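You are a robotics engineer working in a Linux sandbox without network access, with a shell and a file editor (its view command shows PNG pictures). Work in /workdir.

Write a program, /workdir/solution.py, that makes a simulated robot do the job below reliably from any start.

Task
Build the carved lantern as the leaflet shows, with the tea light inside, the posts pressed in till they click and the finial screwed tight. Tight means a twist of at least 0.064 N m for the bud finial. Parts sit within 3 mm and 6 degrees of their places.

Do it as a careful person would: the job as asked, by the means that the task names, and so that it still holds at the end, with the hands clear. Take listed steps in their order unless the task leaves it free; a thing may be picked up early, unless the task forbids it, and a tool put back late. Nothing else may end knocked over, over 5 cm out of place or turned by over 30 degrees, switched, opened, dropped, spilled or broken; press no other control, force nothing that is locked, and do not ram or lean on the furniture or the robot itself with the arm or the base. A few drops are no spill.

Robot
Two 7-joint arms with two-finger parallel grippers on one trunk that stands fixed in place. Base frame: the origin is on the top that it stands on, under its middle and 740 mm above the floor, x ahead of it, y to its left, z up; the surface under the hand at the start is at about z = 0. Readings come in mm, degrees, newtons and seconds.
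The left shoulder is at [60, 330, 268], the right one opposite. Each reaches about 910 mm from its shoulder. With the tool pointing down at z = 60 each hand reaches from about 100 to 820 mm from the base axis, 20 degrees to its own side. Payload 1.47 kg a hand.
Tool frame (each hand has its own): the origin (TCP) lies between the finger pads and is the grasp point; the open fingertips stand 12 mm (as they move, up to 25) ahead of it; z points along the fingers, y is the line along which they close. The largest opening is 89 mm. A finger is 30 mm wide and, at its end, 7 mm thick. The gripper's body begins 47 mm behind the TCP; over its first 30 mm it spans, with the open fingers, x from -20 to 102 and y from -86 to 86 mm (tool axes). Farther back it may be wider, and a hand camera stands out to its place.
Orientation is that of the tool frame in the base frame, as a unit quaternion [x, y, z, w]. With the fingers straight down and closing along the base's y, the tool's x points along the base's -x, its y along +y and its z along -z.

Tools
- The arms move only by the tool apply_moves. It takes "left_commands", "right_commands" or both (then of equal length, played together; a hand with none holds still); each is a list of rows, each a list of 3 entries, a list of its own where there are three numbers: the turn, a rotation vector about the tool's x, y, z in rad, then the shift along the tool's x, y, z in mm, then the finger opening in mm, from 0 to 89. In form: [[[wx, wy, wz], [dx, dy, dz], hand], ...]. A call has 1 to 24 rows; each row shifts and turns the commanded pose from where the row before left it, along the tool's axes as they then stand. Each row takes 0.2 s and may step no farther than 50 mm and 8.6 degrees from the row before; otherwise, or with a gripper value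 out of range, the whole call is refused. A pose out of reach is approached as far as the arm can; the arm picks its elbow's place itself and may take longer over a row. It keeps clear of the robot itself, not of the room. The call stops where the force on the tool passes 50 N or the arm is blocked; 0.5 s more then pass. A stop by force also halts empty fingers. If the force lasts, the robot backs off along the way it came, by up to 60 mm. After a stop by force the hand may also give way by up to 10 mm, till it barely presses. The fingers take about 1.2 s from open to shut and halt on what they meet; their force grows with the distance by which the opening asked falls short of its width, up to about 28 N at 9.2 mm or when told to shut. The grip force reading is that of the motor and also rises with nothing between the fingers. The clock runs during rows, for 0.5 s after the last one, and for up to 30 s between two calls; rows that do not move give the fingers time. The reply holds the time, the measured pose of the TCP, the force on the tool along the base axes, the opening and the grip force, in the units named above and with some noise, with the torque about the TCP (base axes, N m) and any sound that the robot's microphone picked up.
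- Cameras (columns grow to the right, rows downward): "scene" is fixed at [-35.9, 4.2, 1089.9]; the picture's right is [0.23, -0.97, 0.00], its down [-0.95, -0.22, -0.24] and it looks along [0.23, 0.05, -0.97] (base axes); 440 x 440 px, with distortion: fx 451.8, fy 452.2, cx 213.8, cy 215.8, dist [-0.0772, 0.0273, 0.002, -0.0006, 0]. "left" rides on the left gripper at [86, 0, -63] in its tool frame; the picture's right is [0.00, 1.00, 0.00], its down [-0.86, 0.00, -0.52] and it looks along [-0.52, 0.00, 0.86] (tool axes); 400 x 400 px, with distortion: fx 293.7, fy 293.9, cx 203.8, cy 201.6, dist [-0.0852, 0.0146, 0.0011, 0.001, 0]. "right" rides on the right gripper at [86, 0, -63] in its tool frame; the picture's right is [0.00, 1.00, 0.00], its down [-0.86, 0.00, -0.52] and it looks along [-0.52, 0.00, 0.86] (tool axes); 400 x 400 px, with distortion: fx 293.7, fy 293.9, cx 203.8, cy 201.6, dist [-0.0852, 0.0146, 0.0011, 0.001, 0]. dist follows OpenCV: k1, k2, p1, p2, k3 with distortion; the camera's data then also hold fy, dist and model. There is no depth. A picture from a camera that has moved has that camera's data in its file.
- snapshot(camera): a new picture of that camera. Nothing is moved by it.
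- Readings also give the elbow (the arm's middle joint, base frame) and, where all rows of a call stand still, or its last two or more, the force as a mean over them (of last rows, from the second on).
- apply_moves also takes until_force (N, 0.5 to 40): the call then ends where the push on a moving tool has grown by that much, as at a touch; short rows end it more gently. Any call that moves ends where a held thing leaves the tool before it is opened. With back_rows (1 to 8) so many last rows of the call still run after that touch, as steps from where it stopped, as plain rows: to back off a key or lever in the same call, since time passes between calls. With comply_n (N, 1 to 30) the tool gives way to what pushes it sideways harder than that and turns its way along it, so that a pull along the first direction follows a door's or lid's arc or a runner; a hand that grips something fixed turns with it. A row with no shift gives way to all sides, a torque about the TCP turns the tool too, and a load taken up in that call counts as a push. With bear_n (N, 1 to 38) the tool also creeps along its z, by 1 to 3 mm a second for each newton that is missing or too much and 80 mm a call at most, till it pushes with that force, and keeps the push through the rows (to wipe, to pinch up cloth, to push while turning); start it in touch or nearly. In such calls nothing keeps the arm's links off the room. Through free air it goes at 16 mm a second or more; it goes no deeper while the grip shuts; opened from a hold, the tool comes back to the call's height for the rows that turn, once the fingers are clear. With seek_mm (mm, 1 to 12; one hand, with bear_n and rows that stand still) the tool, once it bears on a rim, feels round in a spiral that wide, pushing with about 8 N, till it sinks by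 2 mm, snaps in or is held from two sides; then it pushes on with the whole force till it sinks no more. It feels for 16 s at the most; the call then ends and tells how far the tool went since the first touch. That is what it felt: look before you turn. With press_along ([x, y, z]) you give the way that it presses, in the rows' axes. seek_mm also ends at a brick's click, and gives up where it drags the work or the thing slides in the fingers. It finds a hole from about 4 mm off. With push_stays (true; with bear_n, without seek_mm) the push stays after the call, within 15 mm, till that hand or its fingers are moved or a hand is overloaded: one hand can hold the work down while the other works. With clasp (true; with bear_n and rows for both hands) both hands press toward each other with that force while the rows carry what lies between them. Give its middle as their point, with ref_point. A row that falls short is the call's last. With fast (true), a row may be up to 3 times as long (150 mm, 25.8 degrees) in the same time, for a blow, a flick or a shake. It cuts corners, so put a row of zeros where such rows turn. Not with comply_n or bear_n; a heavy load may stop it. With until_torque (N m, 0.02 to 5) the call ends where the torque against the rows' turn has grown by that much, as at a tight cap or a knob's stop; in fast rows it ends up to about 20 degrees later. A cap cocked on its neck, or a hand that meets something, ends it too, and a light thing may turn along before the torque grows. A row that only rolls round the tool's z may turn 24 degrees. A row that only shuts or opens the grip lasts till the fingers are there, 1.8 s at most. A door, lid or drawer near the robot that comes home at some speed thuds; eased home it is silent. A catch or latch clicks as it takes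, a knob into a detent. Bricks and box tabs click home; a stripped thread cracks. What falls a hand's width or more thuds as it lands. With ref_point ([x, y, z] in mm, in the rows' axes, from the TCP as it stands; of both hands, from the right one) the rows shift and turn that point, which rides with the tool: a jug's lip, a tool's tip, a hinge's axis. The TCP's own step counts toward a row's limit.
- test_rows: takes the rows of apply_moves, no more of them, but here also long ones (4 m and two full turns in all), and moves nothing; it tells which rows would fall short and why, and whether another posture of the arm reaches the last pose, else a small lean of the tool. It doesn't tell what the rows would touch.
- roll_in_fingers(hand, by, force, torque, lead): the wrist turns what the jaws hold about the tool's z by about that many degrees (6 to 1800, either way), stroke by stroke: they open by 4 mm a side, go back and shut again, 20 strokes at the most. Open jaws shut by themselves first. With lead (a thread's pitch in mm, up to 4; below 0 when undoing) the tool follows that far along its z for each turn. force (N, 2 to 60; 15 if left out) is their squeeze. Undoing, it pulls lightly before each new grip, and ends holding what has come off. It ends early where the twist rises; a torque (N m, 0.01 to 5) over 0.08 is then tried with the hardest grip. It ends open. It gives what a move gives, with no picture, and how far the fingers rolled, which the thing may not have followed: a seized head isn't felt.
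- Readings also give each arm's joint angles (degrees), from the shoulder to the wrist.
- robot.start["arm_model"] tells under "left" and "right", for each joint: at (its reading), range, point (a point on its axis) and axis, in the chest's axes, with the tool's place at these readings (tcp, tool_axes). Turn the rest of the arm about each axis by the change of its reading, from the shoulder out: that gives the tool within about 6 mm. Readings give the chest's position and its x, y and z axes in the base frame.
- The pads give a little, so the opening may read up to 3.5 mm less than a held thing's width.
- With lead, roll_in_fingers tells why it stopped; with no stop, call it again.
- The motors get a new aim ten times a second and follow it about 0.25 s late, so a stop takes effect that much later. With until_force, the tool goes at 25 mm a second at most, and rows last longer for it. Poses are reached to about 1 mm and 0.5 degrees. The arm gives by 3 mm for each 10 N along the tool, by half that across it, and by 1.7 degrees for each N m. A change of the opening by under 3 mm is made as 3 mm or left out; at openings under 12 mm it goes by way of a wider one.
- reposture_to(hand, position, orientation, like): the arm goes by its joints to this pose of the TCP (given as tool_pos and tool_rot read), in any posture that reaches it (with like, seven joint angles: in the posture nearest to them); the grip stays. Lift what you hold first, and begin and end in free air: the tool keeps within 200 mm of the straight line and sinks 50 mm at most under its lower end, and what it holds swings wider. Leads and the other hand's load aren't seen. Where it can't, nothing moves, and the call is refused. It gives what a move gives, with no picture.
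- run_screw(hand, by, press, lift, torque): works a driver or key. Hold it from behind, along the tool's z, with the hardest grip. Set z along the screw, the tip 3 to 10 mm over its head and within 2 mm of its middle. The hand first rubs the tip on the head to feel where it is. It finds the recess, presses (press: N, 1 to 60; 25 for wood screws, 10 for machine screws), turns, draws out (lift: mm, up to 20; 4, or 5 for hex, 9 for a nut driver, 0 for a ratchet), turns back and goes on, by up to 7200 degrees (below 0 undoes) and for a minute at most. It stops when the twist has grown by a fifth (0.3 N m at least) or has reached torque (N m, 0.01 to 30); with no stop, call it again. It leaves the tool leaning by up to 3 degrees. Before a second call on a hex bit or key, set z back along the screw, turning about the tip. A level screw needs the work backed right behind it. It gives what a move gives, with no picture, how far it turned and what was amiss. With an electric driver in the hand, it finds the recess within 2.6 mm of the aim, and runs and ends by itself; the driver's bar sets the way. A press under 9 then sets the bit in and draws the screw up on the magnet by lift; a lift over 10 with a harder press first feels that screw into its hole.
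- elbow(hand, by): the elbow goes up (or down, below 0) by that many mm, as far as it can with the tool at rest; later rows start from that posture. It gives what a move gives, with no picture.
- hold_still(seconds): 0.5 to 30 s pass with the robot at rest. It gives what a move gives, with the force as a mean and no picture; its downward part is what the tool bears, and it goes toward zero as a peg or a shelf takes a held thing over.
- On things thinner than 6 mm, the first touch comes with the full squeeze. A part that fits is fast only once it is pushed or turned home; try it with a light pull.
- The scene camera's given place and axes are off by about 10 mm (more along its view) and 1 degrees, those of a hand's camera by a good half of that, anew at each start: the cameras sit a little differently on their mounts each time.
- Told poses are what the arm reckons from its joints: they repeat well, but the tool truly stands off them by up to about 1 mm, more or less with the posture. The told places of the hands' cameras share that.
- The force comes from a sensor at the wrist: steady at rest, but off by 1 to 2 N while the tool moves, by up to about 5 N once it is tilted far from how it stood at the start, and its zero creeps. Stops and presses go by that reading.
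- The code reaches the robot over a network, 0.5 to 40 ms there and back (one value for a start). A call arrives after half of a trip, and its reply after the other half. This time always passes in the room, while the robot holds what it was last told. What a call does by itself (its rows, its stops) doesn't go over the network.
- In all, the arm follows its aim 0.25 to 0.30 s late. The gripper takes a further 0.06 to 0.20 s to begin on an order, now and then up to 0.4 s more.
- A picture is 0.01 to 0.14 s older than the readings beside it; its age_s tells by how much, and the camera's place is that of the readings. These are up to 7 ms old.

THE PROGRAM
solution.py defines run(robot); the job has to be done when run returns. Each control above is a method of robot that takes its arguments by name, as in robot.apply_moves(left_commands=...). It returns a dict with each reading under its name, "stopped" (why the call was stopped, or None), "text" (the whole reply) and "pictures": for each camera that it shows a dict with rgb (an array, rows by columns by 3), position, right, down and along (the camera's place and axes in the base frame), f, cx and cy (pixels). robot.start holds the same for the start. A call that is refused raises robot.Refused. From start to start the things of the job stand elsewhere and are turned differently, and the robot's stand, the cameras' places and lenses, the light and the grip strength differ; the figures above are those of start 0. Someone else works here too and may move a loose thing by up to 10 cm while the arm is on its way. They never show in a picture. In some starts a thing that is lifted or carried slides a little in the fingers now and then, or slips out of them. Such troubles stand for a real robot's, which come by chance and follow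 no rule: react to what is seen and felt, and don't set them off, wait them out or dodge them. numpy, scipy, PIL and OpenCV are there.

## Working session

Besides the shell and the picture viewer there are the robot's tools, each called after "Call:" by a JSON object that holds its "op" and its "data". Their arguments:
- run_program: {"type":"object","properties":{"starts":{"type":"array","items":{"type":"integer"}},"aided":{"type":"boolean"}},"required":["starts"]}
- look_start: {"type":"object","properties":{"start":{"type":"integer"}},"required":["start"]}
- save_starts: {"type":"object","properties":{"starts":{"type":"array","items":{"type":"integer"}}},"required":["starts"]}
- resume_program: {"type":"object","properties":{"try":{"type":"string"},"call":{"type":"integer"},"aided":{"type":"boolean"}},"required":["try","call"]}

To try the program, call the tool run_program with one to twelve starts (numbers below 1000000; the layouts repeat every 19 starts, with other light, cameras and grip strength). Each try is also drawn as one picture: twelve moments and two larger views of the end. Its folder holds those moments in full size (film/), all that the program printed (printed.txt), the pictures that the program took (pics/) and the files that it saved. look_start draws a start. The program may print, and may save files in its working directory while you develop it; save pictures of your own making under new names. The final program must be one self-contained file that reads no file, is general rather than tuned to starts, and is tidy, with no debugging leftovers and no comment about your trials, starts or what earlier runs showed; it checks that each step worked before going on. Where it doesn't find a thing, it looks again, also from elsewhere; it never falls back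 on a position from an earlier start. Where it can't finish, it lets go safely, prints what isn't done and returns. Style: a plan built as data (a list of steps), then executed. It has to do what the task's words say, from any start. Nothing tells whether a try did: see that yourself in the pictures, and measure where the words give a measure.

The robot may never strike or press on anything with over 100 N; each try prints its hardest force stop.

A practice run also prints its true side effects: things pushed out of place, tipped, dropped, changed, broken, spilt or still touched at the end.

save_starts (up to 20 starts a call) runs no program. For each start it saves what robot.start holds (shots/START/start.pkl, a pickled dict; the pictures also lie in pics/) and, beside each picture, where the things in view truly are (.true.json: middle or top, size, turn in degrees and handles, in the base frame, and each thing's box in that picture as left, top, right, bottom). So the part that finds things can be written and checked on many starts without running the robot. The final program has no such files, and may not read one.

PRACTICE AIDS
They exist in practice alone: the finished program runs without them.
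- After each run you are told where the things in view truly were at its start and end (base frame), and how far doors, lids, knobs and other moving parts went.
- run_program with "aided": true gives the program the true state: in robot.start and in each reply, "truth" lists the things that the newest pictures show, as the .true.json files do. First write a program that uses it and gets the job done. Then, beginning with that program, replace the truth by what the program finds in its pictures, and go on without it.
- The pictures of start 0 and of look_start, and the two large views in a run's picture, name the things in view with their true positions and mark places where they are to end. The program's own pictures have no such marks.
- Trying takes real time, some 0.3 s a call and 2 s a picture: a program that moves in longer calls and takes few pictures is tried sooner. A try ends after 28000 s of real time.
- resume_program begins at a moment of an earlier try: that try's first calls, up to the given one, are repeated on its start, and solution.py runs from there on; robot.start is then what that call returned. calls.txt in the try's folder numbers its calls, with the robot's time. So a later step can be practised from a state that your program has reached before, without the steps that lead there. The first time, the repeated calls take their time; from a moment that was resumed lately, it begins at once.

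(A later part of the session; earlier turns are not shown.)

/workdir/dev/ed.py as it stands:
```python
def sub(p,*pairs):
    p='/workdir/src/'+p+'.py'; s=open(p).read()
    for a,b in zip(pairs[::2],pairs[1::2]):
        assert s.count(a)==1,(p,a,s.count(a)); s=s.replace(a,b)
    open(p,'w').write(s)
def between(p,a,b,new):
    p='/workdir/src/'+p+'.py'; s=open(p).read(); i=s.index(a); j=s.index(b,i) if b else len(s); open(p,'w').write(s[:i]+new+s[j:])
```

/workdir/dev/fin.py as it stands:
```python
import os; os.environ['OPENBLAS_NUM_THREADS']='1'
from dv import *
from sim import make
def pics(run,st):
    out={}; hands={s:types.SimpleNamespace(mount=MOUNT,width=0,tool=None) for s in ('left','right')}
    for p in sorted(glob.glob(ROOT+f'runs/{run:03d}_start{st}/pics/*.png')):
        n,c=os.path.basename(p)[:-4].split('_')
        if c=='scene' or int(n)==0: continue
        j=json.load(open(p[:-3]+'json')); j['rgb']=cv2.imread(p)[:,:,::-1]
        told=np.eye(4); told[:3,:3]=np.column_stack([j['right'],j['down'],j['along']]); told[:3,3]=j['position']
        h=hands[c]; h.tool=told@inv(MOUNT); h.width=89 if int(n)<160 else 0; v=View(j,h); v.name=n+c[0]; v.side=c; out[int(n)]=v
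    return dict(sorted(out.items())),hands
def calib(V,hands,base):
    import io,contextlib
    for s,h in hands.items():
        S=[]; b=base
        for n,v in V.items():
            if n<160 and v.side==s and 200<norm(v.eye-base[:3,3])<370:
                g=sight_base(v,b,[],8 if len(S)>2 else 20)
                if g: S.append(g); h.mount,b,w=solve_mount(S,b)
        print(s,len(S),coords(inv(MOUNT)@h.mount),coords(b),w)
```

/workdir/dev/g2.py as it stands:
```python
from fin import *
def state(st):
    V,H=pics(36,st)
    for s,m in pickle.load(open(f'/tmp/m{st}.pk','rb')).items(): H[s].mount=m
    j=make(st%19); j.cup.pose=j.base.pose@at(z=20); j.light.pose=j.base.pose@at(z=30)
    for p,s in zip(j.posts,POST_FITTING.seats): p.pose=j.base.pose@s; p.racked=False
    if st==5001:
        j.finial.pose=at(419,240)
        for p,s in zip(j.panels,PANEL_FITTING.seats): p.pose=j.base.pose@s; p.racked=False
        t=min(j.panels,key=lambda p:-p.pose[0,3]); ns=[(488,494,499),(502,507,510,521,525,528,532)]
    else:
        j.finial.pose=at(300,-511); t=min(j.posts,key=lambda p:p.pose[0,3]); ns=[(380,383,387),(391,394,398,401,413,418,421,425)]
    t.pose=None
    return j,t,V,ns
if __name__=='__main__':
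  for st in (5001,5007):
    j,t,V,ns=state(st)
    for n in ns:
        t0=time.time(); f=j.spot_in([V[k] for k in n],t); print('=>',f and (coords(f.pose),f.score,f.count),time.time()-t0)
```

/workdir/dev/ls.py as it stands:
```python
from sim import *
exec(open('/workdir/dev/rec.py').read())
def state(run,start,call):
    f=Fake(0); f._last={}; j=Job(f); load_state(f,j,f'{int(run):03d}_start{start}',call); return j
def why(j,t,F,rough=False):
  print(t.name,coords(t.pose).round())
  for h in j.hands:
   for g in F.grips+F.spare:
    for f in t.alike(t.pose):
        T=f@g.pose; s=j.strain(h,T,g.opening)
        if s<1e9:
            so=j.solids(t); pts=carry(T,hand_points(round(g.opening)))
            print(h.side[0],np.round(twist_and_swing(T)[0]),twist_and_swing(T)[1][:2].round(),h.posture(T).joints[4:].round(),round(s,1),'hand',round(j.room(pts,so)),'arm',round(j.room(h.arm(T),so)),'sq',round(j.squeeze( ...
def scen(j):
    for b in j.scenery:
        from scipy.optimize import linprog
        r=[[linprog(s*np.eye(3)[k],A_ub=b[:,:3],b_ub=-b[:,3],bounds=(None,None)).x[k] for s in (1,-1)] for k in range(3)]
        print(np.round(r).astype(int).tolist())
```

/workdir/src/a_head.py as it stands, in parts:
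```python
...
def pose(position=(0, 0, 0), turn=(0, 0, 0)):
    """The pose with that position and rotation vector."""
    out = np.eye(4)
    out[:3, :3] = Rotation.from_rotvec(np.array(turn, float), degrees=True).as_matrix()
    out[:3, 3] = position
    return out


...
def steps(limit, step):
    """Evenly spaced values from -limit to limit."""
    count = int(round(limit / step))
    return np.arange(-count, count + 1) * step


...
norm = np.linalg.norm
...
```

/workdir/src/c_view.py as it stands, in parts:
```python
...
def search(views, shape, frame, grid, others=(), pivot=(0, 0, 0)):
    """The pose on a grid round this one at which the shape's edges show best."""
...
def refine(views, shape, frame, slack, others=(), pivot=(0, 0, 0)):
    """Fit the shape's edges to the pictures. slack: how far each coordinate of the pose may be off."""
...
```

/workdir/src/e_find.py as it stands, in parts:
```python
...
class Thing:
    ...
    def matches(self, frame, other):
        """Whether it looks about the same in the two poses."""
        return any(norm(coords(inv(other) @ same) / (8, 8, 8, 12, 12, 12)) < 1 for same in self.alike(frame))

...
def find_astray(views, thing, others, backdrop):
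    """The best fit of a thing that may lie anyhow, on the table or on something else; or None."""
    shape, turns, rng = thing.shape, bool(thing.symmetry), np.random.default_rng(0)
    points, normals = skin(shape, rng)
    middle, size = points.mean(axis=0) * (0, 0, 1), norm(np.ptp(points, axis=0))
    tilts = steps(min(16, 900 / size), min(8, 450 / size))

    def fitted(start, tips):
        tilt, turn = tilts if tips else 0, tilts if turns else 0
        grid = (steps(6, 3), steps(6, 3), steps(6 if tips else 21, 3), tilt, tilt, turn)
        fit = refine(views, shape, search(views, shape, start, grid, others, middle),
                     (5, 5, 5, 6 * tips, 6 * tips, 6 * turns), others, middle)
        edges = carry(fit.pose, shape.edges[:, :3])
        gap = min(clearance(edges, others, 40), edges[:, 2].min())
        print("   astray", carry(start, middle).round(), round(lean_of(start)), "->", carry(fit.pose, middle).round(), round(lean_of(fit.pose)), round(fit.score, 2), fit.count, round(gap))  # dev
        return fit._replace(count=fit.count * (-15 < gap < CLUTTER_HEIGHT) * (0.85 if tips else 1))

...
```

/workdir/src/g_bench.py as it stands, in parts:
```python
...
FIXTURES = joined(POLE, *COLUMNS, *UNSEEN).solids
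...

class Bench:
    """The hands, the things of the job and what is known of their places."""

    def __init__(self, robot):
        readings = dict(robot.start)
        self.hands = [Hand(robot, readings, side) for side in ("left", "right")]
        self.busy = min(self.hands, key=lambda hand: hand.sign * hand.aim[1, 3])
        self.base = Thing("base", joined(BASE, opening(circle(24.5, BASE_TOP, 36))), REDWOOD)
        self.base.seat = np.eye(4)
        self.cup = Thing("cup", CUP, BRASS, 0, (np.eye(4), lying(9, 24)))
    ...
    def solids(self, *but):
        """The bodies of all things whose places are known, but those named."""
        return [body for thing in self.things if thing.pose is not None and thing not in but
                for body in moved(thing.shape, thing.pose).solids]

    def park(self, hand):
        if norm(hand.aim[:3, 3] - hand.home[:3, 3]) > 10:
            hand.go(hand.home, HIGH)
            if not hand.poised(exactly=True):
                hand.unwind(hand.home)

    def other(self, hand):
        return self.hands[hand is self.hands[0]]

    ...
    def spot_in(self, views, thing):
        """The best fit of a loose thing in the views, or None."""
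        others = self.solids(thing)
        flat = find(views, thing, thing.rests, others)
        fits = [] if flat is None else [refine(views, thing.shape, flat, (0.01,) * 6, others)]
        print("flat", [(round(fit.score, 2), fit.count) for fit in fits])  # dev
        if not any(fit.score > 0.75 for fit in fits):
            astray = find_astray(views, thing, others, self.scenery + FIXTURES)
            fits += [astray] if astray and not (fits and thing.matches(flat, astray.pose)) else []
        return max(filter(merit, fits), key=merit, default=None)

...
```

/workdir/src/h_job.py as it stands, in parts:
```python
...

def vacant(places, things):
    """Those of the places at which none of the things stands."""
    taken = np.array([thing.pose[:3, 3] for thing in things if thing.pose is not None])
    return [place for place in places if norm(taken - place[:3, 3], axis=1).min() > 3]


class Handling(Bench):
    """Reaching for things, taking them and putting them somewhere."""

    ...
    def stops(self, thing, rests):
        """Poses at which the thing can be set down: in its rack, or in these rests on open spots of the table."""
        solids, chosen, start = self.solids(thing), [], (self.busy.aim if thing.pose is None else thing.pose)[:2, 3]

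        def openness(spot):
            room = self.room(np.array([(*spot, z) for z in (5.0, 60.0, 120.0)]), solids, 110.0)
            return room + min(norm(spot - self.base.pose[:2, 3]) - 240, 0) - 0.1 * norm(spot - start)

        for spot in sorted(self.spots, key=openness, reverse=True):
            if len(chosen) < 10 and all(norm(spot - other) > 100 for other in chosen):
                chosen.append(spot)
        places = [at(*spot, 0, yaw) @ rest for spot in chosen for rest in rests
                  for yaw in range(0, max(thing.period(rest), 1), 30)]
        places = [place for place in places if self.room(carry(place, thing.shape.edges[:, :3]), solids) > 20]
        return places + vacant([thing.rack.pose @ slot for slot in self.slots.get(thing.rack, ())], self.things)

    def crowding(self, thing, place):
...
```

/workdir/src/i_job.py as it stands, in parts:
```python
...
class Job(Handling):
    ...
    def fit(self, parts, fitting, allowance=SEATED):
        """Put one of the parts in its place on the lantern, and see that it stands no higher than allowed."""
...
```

```bash
cd /workdir/dev; cat lv.py; cp -r ../src ../bak/src_0735; python3 - <<'E'
from ed import *
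sub('g_bench','''        fits = [] if flat is None else [refine(views, thing.shape, flat, (0.01,) * 6, others)]
''','''        fits = [] if flat is None else [refine(views, thing.shape, flat, (0.01,) * 6, others)]
        for slot in self.free_slots(thing):
            start = search(views, thing.shape, slot, (0, 0, 0, 0, steps(8, 1), 0), others)
            fits.append(refine(views, thing.shape, start, (0.5, 0.5, 0.3, 0.5, 1, 0.5), others))
''','''            astray = find_astray(views, thing, others, self.scenery + FIXTURES)
            fits += [astray] if astray and not (fits and thing.matches(flat, astray.pose)) else []
''','''            kin = self.solids(thing, *[other for other in self.things if other.colour is not thing.colour])
            astray = find_astray(views, thing, others, kin + self.scenery + FIXTURES)
            fits += [astray] if astray and not any(thing.matches(fit.pose, astray.pose) for fit in fits) else []
''','''    def park(self, hand):
''','''    def free_slots(self, thing):
        """The poses at which the thing could stand in its rack."""
        return vacant([thing.rack.pose @ slot for slot in self.slots.get(thing.rack, ())], self.things)

    def park(self, hand):
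''','''class Bench:
''','''def vacant(places, things):
    """Those of the places at which none of the things stands."""
    taken = np.array([thing.pose[:3, 3] for thing in things if thing.pose is not None])
    return [place for place in places if norm(taken - place[:3, 3], axis=1).min() > 3]


class Bench:
''')
sub('h_job','''def vacant(places, things):
    """Those of the places at which none of the things stands."""
    taken = np.array([thing.pose[:3, 3] for thing in things if thing.pose is not None])
    return [place for place in places if norm(taken - place[:3, 3], axis=1).min() > 3]


''','','''        return places + vacant([thing.rack.pose @ slot for slot in self.slots.get(thing.rack, ())], self.things)
''','''        return places + self.free_slots(thing)
''')
sub('e_find','''    tilts = steps(min(16, 900 / size), min(8, 450 / size))
''','''    tilts = steps(min(16, 900 / size), min(8, 450 / size))
    spins = steps(45, 15) if np.ptp(points[:, :2]) < 30 else tilts
''','''tilts if tips else 0, tilts if turns else 0''','''tilts if tips else 0, spins if turns else 0''')
E
python3 g2.py | grep -v "astray.* 0\.[0-3]"
```

```text
from ls import *
EV=pickle.load(open('/workdir/out/locs.pk','rb')); _S={}
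def event(k,g=0):
    e=EV[k]; j=state(e['run'],e['st'],e['call']); t=j.things[e['idx']]; t.pose=None
    for h in j.hands: h.load=None
    key=(e['run'],e['st'])
    if key not in _S: _S[key]=load(*key)
    S=_S[key]; return j,t,[mkview(S[i],S[i]['mount']) for i in e['groups'][g]],e['true']
def crop(v,c,half=55,size=200,items=(),others=()):
    p=v.project(np.array([c],float))[0]; h=int(half*v.focal[0]/norm(v.eye-c))+2; im=np.clip(v.rgb[:,:,::-1],0,255).astype(np.uint8)
    M=np.array([[size/2/h,0,size/2-p[0]*size/2/h],[0,size/2/h,size/2-p[1]*size/2/h]]); im=cv2.warpAffine(im,M,(size,size),flags=cv2.INTER_CUBIC)
    for shape,T in items:
        e=v.visible(shape,T,others)
        if len(e):
            px,n=v.traces(e,T); g,c_=v.nearest_edges(px,n,1.5)
            for q,o in zip(px@M[:,:2].T+M[:,2],(np.abs(g)<0.8)&(c_>0.08)): cv2.circle(im,tuple(int(t) for t in np.rint(q)),1,(0,255,0) if o else (255,80,0),-1)
    return im
def mid(t,T): return carry(T,(0,0,t.shape.edges[:,2].max()/2))
flat [(np.float64(0.37), 99), (np.float64(0.55), 179), (np.float64(0.22), 73), (np.float64(0.34), 110)]
   gathered [0.61 0.29 0.27 0.25 0.24 0.23 0.22 0.21 0.18 0.12]
   astray [ 287. -134.   26.] 128 -> [ 294. -132.   17.] 120 0.44 140 -13
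   astray [186. 274.  21.] 155 -> [181. 267.  18.] 155 0.56 67 -43
   astray [186. 274.  21.] 25 -> [181. 267.  18.] 26 0.59 61 -41
   astray [177. 295.  64.] 28 -> [170. 294.  60.] 21 0.53 45 -8
   astray [177. 295.  64.] 152 -> [169. 289.  59.] 157 0.47 42 -8
   astray [184. 287.  54.] 162 -> [183. 276.  51.] 161 0.46 44 -15
   astray [185. 263.   7.] 131 -> [180. 271.  10.] 139 0.63 81 -45
   astray [185. 263.   7.] 49 -> [180. 269.   7.] 40 0.72 93 -46
=> (array([ 282.97, -139.82,    3.98,   -0.24,    6.65,    0.05]), np.float64(0.5474006116207951), 179) 10.757761001586914
flat [(np.float64(0.34), 121), (np.float64(0.77), 334), (np.float64(0.39), 133), (np.float64(0.55), 207)]
=> (array([ 283.01, -139.95,    4.01,   -0.05,    6.89,    0.06]), np.float64(0.767816091954023), 334) 3.11700439453125
flat [(np.float64(0.13), 72), (np.float64(0.17), 90), (np.float64(0.2), 100), (np.float64(0.16), 102)]
   gathered [2.09 1.77 1.7  1.65 1.59 1.55 1.52 1.4  1.14 0.95]
   astray [388.  60.  72.] 1 -> [387.  60.  76.] 0 0.85 598 16
   astray [388.  60.  72.] 179 -> [387.  60.  64.] 180 0.89 500 5
   astray [385.  60.  71.] 3 -> [387.  60.  77.] 0 0.85 602 16
   astray [385.  60.  71.] 177 -> [387.  60.  64.] 180 0.88 501 5
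   astray [385.  60.  71.] 1 -> [387.  60.  77.] 0 0.85 605 16
   astray [385.  60.  71.] 179 -> [387.  60.  64.] 180 0.88 497 5
   astray [385.  58.  71.] 3 -> [387.  60.  77.] 0 0.86 601 16
   astray [385.  58.  71.] 177 -> [387.  60.  64.] 180 0.89 498 5
   astray [385.  57.  44.] 178 -> [387.  60.  50.] 180 0.7 393 -9
   astray [386.  59.  55.] 4 -> [387.  60.  61.] 0 0.64 450 0
   astray [386.  59.  55.] 176 -> [387.  60.  63.] 180 0.88 497 4
   astray [388.  60.  72.] 0 -> [387.  60.  77.] 0 0.86 604 16
   astray [388.  60.  72.] 180 -> [387.  60.  64.] 180 0.89 497 5
   astray [387.  60.  66.] 0 -> [387.  60.  77.] 0 0.85 600 17
   astray [387.  60.  66.] 180 -> [387.  60.  64.] 180 0.87 492 6
   astray [385.  60.  71.] 0 -> [387.  60.  76.] 0 0.86 606 16
   astray [385.  60.  71.] 180 -> [387.  60.  64.] 180 0.88 500 5
=> (array([ 386.91,   60.05,    0.45,   -0.  ,   -0.  , -115.8 ]), np.float64(0.8640915593705293), np.int64(604)) 24.304272651672363
flat [(np.float64(0.19), 217), (np.float64(0.16), 148), (np.float64(0.21), 223), (np.float64(0.17), 178)]
   gathered [2.69 2.3  1.3  1.25 1.16 1.08 1.03 1.02 0.94 0.85]
   astray [390.  61.  68.] 176 -> [387.  60.  67.] 180 0.7 639 8
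   astray [390.  61.  68.] 4 -> [387.  61.  76.] 0 0.64 715 15
   astray [384.  61.  86.] 3 -> [388.  63.  79.] 3 0.48 390 13
   astray [384.  61.  86.] 177 -> [383.  61.  79.] 179 0.53 371 19
   astray [386.  59.  74.] 2 -> [387.  61.  79.] 0 0.66 738 16
   astray [386.  59.  74.] 178 -> [387.  60.  67.] 180 0.69 623 8
   astray [385.  62.  66.] 175 -> [387.  60.  67.] 180 0.69 626 9
   astray [385.  62.  66.] 5 -> [387.  61.  75.] 0 0.64 716 15
   astray [380.  58.  91.] 173 -> [380.  59.  84.] 176 0.5 455 18
   astray [380.  58.  91.] 7 -> [384.  62.  86.] 0 0.46 437 18
   astray [385.  62.  40.] 10 -> [390.  64.  45.] 4 0.45 452 -16
   astray [385.  62.  40.] 170 -> [387.  62.  47.] 177 0.5 387 -12
   astray [390.  61.  68.] 0 -> [387.  61.  78.] 0 0.69 768 17
   astray [390.  61.  68.] 180 -> [387.  60.  67.] 180 0.68 623 8
   astray [384.  61.  86.] 0 -> [387.  60.  79.] 0 0.68 756 17
   astray [384.  61.  86.] 180 -> [387.  60.  67.] 180 0.67 608 8
   astray [386.  59.  74.] 0 -> [387.  61.  77.] 0 0.65 730 16
   astray [386.  59.  74.] 180 -> [387.  61.  65.] 180 0.7 640 6
=> (array([386.53,  60.69,   2.03,   0.  ,   0.  , -25.38]), np.float64(0.6875559534467324), np.int64(768)) 41.325883626937866
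```

```bash
cd /workdir; ls; ls bak | tail -20; wc -l src/*; diff -r src bak/src_034 | head -150; cmp solution.py bak/solution_034.py && echo same
```

```text
bak
dev
out
pics
runs
shots
solution.py
src
start0
solution_034.py
src_0030
src_0213
src_0228
src_034
src_0438
src_0442
src_0735
src_1618
src_1700
src_1830
src_1850
src_2020
src_2130
src_2225
   121 src/a_head.py
   188 src/b_shapes.py
   199 src/c_view.py
   332 src/d_hand.py
   249 src/e_find.py
    64 src/f_calib.py
   191 src/g_bench.py
   402 src/h_job.py
   308 src/i_job.py
  2054 total
diff -r src/e_find.py bak/src_034/e_find.py
188d187
<     spins = steps(45, 15) if np.ptp(points[:, :2]) < 30 else tilts
191c190
<         tilt, turn = tilts if tips else 0, spins if turns else 0
---
>         tilt, turn = tilts if tips else 0, tilts if turns else 0
diff -r src/g_bench.py bak/src_034/g_bench.py
25,30d24
< def vacant(places, things):
<     """Those of the places at which none of the things stands."""
<     taken = np.array([thing.pose[:3, 3] for thing in things if thing.pose is not None])
<     return [place for place in places if norm(taken - place[:3, 3], axis=1).min() > 3]
< 
< 
65,68d58
<     def free_slots(self, thing):
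<         """The poses at which the thing could stand in its rack."""
<         return vacant([thing.rack.pose @ slot for slot in self.slots.get(thing.rack, ())], self.things)
< 
113,115d102
<         for slot in self.free_slots(thing):
<             start = search(views, thing.shape, slot, (0, 0, 0, 0, steps(8, 1), 0), others)
<             fits.append(refine(views, thing.shape, start, (0.5, 0.5, 0.3, 0.5, 1, 0.5), others))
118,120c105,106
<             kin = self.solids(thing, *[other for other in self.things if other.colour is not thing.colour])
<             astray = find_astray(views, thing, others, kin + self.scenery + FIXTURES)
<             fits += [astray] if astray and not any(thing.matches(fit.pose, astray.pose) for fit in fits) else []
---
>             astray = find_astray(views, thing, others, self.scenery + FIXTURES)
>             fits += [astray] if astray and not (fits and thing.matches(flat, astray.pose)) else []
diff -r src/h_job.py bak/src_034/h_job.py
37a38,43
> def vacant(places, things):
>     """Those of the places at which none of the things stands."""
>     taken = np.array([thing.pose[:3, 3] for thing in things if thing.pose is not None])
>     return [place for place in places if norm(taken - place[:3, 3], axis=1).min() > 3]
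> 
> 
97c103
<         return places + self.free_slots(thing)
---
>         return places + vacant([thing.rack.pose @ slot for slot in self.slots.get(thing.rack, ())], self.things)
same
```

```bash
cd /workdir; cat src/a_head.py src/b_shapes.py
```

```text
"""Build the carved lantern: cup, tea light, posts, panels, top frame, roof and finial.

Lengths are in mm, angles in degrees, forces in N. A pose is a 4 x 4 matrix.
"""
import contextlib
import functools
import itertools
import math
from collections import defaultdict, namedtuple

import cv2
import numpy as np
from scipy.optimize import least_squares
from scipy.spatial import ConvexHull
from scipy.spatial.transform import Rotation


class Failed(Exception):
    """A step did not work."""


class NoWay(Failed):
    """Neither hand has the room or the reach for something."""


class Short(Failed):
    """An arm fell short of where it was sent."""


class Blocked(Failed):
    """An arm has met something on its way."""


class Moved(Failed):
    """A thing is not where it was last seen."""

    def __init__(self, thing):
        super().__init__(f"the {thing.name} is not where it was")
        self.thing = thing


class Slipped(Failed):
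    """A thing has left the fingers."""

    def __init__(self, thing):
        super().__init__(f"the {thing.name} slipped out of the fingers")


# ---------------------------------------------------------------- poses

def pose(position=(0, 0, 0), turn=(0, 0, 0)):
    """The pose with that position and rotation vector."""
    out = np.eye(4)
    out[:3, :3] = Rotation.from_rotvec(np.array(turn, float), degrees=True).as_matrix()
    out[:3, 3] = position
    return out


def poses_of(values):
    """The poses for an array of positions and rotation vectors, six numbers each."""
    rows = np.reshape(values, (-1, 6))
    out = np.tile(np.eye(4), (len(rows), 1, 1))
    out[:, :3, :3], out[:, :3, 3] = Rotation.from_rotvec(rows[:, 3:], degrees=True).as_matrix(), rows[:, :3]
    return out.reshape(*values.shape[:-1], 4, 4)


def at(x=0.0, y=0.0, z=0.0, yaw=0.0):
    return pose((x, y, z), (0, 0, yaw))


def pitched(angle):
    return pose(turn=(0, angle, 0))


def placed(frame, position):
    """The same orientation at another position."""
    out = frame.copy()
    out[:3, 3] = position
    return out


def along(position, y, z):
    """The pose with that position and those axes."""
    return np.vstack([np.c_[np.cross(y, z), y, z, position], (0, 0, 0, 1)])


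def carry(frame, points):
    return np.asarray(points, float) @ frame[:3, :3].T + frame[:3, 3]


def coords(frame):
    """Position and rotation vector of a pose, as six numbers."""
    return np.r_[frame[:3, 3], Rotation.from_matrix(frame[:3, :3]).as_rotvec(degrees=True)]


def yaw_of(frame):
    return math.degrees(math.atan2(frame[1, 0], frame[0, 0]))


def lean_of(frame):
    return math.degrees(math.acos(np.clip(frame[2, 2], -1, 1)))


def wrap(angle, period=360.0):
    return (angle + period / 2) % period - period / 2


def unit(vectors):
    return vectors / np.maximum(np.linalg.norm(vectors, axis=-1, keepdims=True), 1e-9)


def steps(limit, step):
    """Evenly spaced values from -limit to limit."""
    count = int(round(limit / step))
    return np.arange(-count, count + 1) * step


inv = np.linalg.inv
norm = np.linalg.norm
DOWN = pitched(180)


# ---------------------------------------------------------------- shapes of the parts

# edges: rows of point, tangent, the two faces' normals and a flag for a sharp crease.
# solids: convex bodies, each as rows of plane equations.
Shape = namedtuple("Shape", "edges solids")


def joined(*shapes):
    return Shape(np.vstack([s.edges for s in shapes]), [b for s in shapes for b in s.solids])


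def moved(shape, frame):
    turn = frame[:3, :3].T
    e = shape.edges
    edges = np.c_[carry(frame, e[:, :3]), e[:, 3:6] @ turn, e[:, 6:9] @ turn, e[:, 9:12] @ turn, e[:, 12]]
    back = inv(frame)
    return Shape(edges, [planes @ back for planes in shape.solids])


def fourfold(shape):
    return joined(*[moved(shape, at(yaw=90 * k)) for k in range(4)])


def solid(points):
    """A convex body that hides what is behind it and has no edges of its own."""
    planes = ConvexHull(np.reshape(points, (-1, 3))).equations
    return Shape(np.zeros((0, 13)), [np.unique(planes.round(5), axis=0)])


def block(xs, ys, zs):
    return solid(list(itertools.product(xs, ys, zs)))


def clearance(points, solids, limit=25.0):
    """The least distance, up to the limit, from the points to the solids; below 0 inside one of them."""
    least, low, high = limit, points.min(axis=0), points.max(axis=0)
    for planes in solids:
        gaps = np.minimum(planes[:, :3] * low, planes[:, :3] * high).sum(axis=1) + planes[:, 3]
        if gaps.max() < least:
            side = planes[gaps.argmax()]
            near = points[points @ side[:3] + side[3] < least]
            least = (planes[:, :3] @ near.T + planes[:, 3:]).max(axis=0).min(initial=least)
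    return least


def edge_samples(start, end, first, second, spacing):
    count = max(1, int(round(norm(end - start) / spacing)))
    shares = (np.arange(count)[:, None] + 0.5) / count
    tail = np.r_[unit(end - start), first, second, first @ second < 0.6]
    return np.c_[start + shares * (end - start), np.tile(tail, (count, 1))]


def loft(rings, spacing=4.0, convex=True):
    """The body through anticlockwise rings of corners, listed from the bottom up."""
    rings = np.array(rings, float)
    ahead = np.roll(rings, -1, axis=1)
    faces = unit(np.cross(ahead[1:] - rings[:-1], rings[1:] - ahead[:-1]))
    cap = np.tile([0.0, 0.0, 1.0], (1, rings.shape[1], 1))
    layers = np.concatenate([-cap, faces, cap])
    edges = []
    for k, i in np.ndindex(rings.shape[:2]):
        edges.append(edge_samples(rings[k, i], ahead[k, i], layers[k, i], layers[k + 1, i], spacing))
        if k + 1 < len(rings):
            edges.append(edge_samples(rings[k, i], rings[k + 1, i], faces[k, i - 1], faces[k, i], spacing))
    return Shape(np.vstack(edges), solid(rings).solids if convex else [])


def oblong(half_x, half_y, z):
    return [(half_x, half_y, z), (-half_x, half_y, z), (-half_x, -half_y, z), (half_x, -half_y, z)]


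def circle(radius, z, count=24):
    turns = np.arange(count) * 2 * np.pi / count
    return np.c_[radius * np.cos(turns), radius * np.sin(turns), np.full(count, z)]


def squared(*profile, spacing=4.0):
    return loft([oblong(half, half, z) for half, z in profile], spacing)


def turned(*profile, count=24):
    return loft([circle(radius, z, count) for radius, z in profile], 2.5)


def opening(ring, spacing=2.5):
    """The rim of a hole in a level face."""
    ring = np.array(ring, float)
    up = np.array([0.0, 0.0, 1.0])
    edges = [edge_samples(a, b, up, unit(np.cross(up, b - a)), spacing)
             for a, b in zip(ring, np.roll(ring, -1, axis=0))]
    return Shape(np.vstack(edges), [])


PITCH = 46.0            # from the lantern's middle to a post's axis, along either side
BASE_TOP = 26.0
TENON = 16.0
SHOULDER = 124.0        # above a post's foot
POST_LENGTH = 135.0
PANEL_HEIGHT = 106.0
FRAME_TOP = 14.0
FINIAL_LENGTH = 45.0
SPIGOT = 7.5
NECK_FOOT, NECK_TOP, STUD_TOP = 45.0, 65.5, 77.0
POST_FOOT, PANEL_FOOT = 6.0, 4.0        # in their racks
RACK_SLOTS = (-78.0, -26.0, 26.0, 78.0)


def post_shape():
    corner = [(11, 3.5), (11, 11), (3.5, 11), (3.5, 6), (-3.5, 6)]
    outline = np.vstack([carry(at(yaw=90 * k), [(x, y, 0) for x, y in corner]) for k in range(4)])
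    body = loft([outline + (0, 0, TENON), outline + (0, 0, SHOULDER)], convex=False)
    level = np.abs(body.edges[:, 5]) < 0.5
    outer = np.abs(body.edges[:, :2]).max(axis=1) > 10
    ends = loft([outline + (0, 0, TENON), outline + (0, 0, SHOULDER)], 1.8, convex=False).edges
    edges = np.vstack([body.edges[outer & ~level], ends[np.abs(ends[:, 5]) < 0.5]])
    return joined(Shape(edges, []), fourfold(block((3.5, 11), (3.5, 11), (TENON, SHOULDER))),
                  block((-6, 6), (-6, 6), (0, SHOULDER)),
                  turned((5, SHOULDER), (5, POST_LENGTH - 4), (3.3, POST_LENGTH), count=16))


def panel_shape():
    """Its faces look along x."""
    top = PANEL_HEIGHT
    rings = [oblong(3, half, z) for half, z in ((36, 0), (39, 3), (39, top - 3), (36, top))]
    coarse, fine = loft(rings, 3.5), loft(rings, 0.8).edges
    return joined(coarse, Shape(fine[np.abs(fine[:, 3]) > 0.9], []))


MORTISES = fourfold(moved(opening(oblong(6.15, 6.15, BASE_TOP), 1.8), at(PITCH, PITCH)))
BASE = joined(squared((65, 0), (65, 23), (62, BASE_TOP), spacing=7), MORTISES)
FRAME = joined(loft([oblong(61, 61, 0), oblong(61, 61, FRAME_TOP)], convex=False),
               opening(oblong(31.5, 31.5, FRAME_TOP)), fourfold(block((31.5, 61), (-61, 61), (0, FRAME_TOP))),
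               fourfold(moved(opening(circle(5.3, FRAME_TOP, 16)), at(PITCH, PITCH))))
STUD = turned((3, NECK_TOP), (3, STUD_TOP - 1.5), (2, STUD_TOP), count=16)
ROOF = joined(squared((30.5, 0), (30.5, SPIGOT)), squared((71.3, SPIGOT), (71.3, 13)),
              solid([oblong(62, 62, 13), oblong(12, 12, NECK_FOOT - 2)]),
              turned((11.8, NECK_FOOT), (11.8, NECK_TOP)), STUD)
CUP = joined(turned((24, 0), (24, 18), count=36), opening(circle(19.7, 18, 36)))
LIGHT = joined(turned((19, 0), (19, 20), count=36), turned((2, 20), (3.5, 26), (0.5, 37), count=12))
FINIAL = joined(turned((12, 0), (12, 14)),
                turned((12.8, 14), (14.5, 19), (14.5, 25), (12, 32), (7.9, 38), (0.5, FINIAL_LENGTH)))
POST = post_shape()
PANEL = panel_shape()
POST_RACK = loft([oblong(104, 18, 0), oblong(104, 18, 22)])
PANEL_RACK = loft([oblong(104, 47, 0), oblong(104, 47, 18)])


def fingertip(width):
    """How far the fingertips stand ahead of the tool's origin at that opening."""
    return float(np.interp(width, (0, 22, 38, 50, 70, 89), (24.7, 25.3, 24.4, 22.8, 18.4, 12.3)))


def finger_shape(width):
    """What the fingers hide. Nothing shows well through a narrow gap between them."""
    tip, half = fingertip(width), width / 2
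    finger = joined(block((-16, 16), (half - 0.3 if width > 10 else -1, half + 10), (tip - 62, tip + 1)),
                    block((-19, 19), (half + 5, half + 34), (-60, tip - 30)))
    return joined(finger, moved(finger, at(yaw=180)))


def cloud(xs, ys, zs, spacing=9.0):
    """Points on the surface of a box."""
    axes = [np.linspace(low, high, 1 + math.ceil(abs(high - low) / spacing)) for low, high in (xs, ys, zs)]
    points = np.array(list(itertools.product(*axes)))
    return points[((points == points.min(axis=0)) | (points == points.max(axis=0))).any(axis=1)]


# The wrist's centre lies this far behind the tool's origin and this far off its axis.
WRIST_BACK, WRIST_ASIDE = 247.0, 76.0
WRIST = np.vstack([circle(50, y, 16)[:, (0, 2, 1)] for y in steps(80, 16)]
                  + [cloud((-116, -40), (-44, 44), (-45, 50), 18)])
SLEEVE = np.vstack([circle(50, -z, 12) for z in range(60, 350, 30)])
PALM = np.vstack([circle(39, -z, 20) for z in range(77, 200, 15)]
                 + [cloud((66, 102), (-16, 16), (-82, -47)), cloud((-20, 20), (-38, 38), (-77, -47)),
                    cloud((-56, -38), (-16, 16), (-140, -80))])


@functools.cache
def hand_points(width):
    """Points on the outside of the hand, in the tool frame."""
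    tip, half = fingertip(width), width / 2
    finger = np.vstack([cloud((-15, 15), (half, half + 8), (tip - 40, tip)),
                        cloud((-8, 8), (half + 8, half + 13), (tip - 40, tip - 14)),
                        cloud((-19, 19), (half + 4, half + 18), (-77, tip - 38)),
                        cloud((-11, 11), (half + 18, half + 28), (tip - 52, tip - 44)),
                        cloud((-13, 13), (half + 18, 58.5 + 0.6 * half), (-77, tip - 52))])
    return np.vstack([finger, finger * (1, -1, 1), PALM])
```

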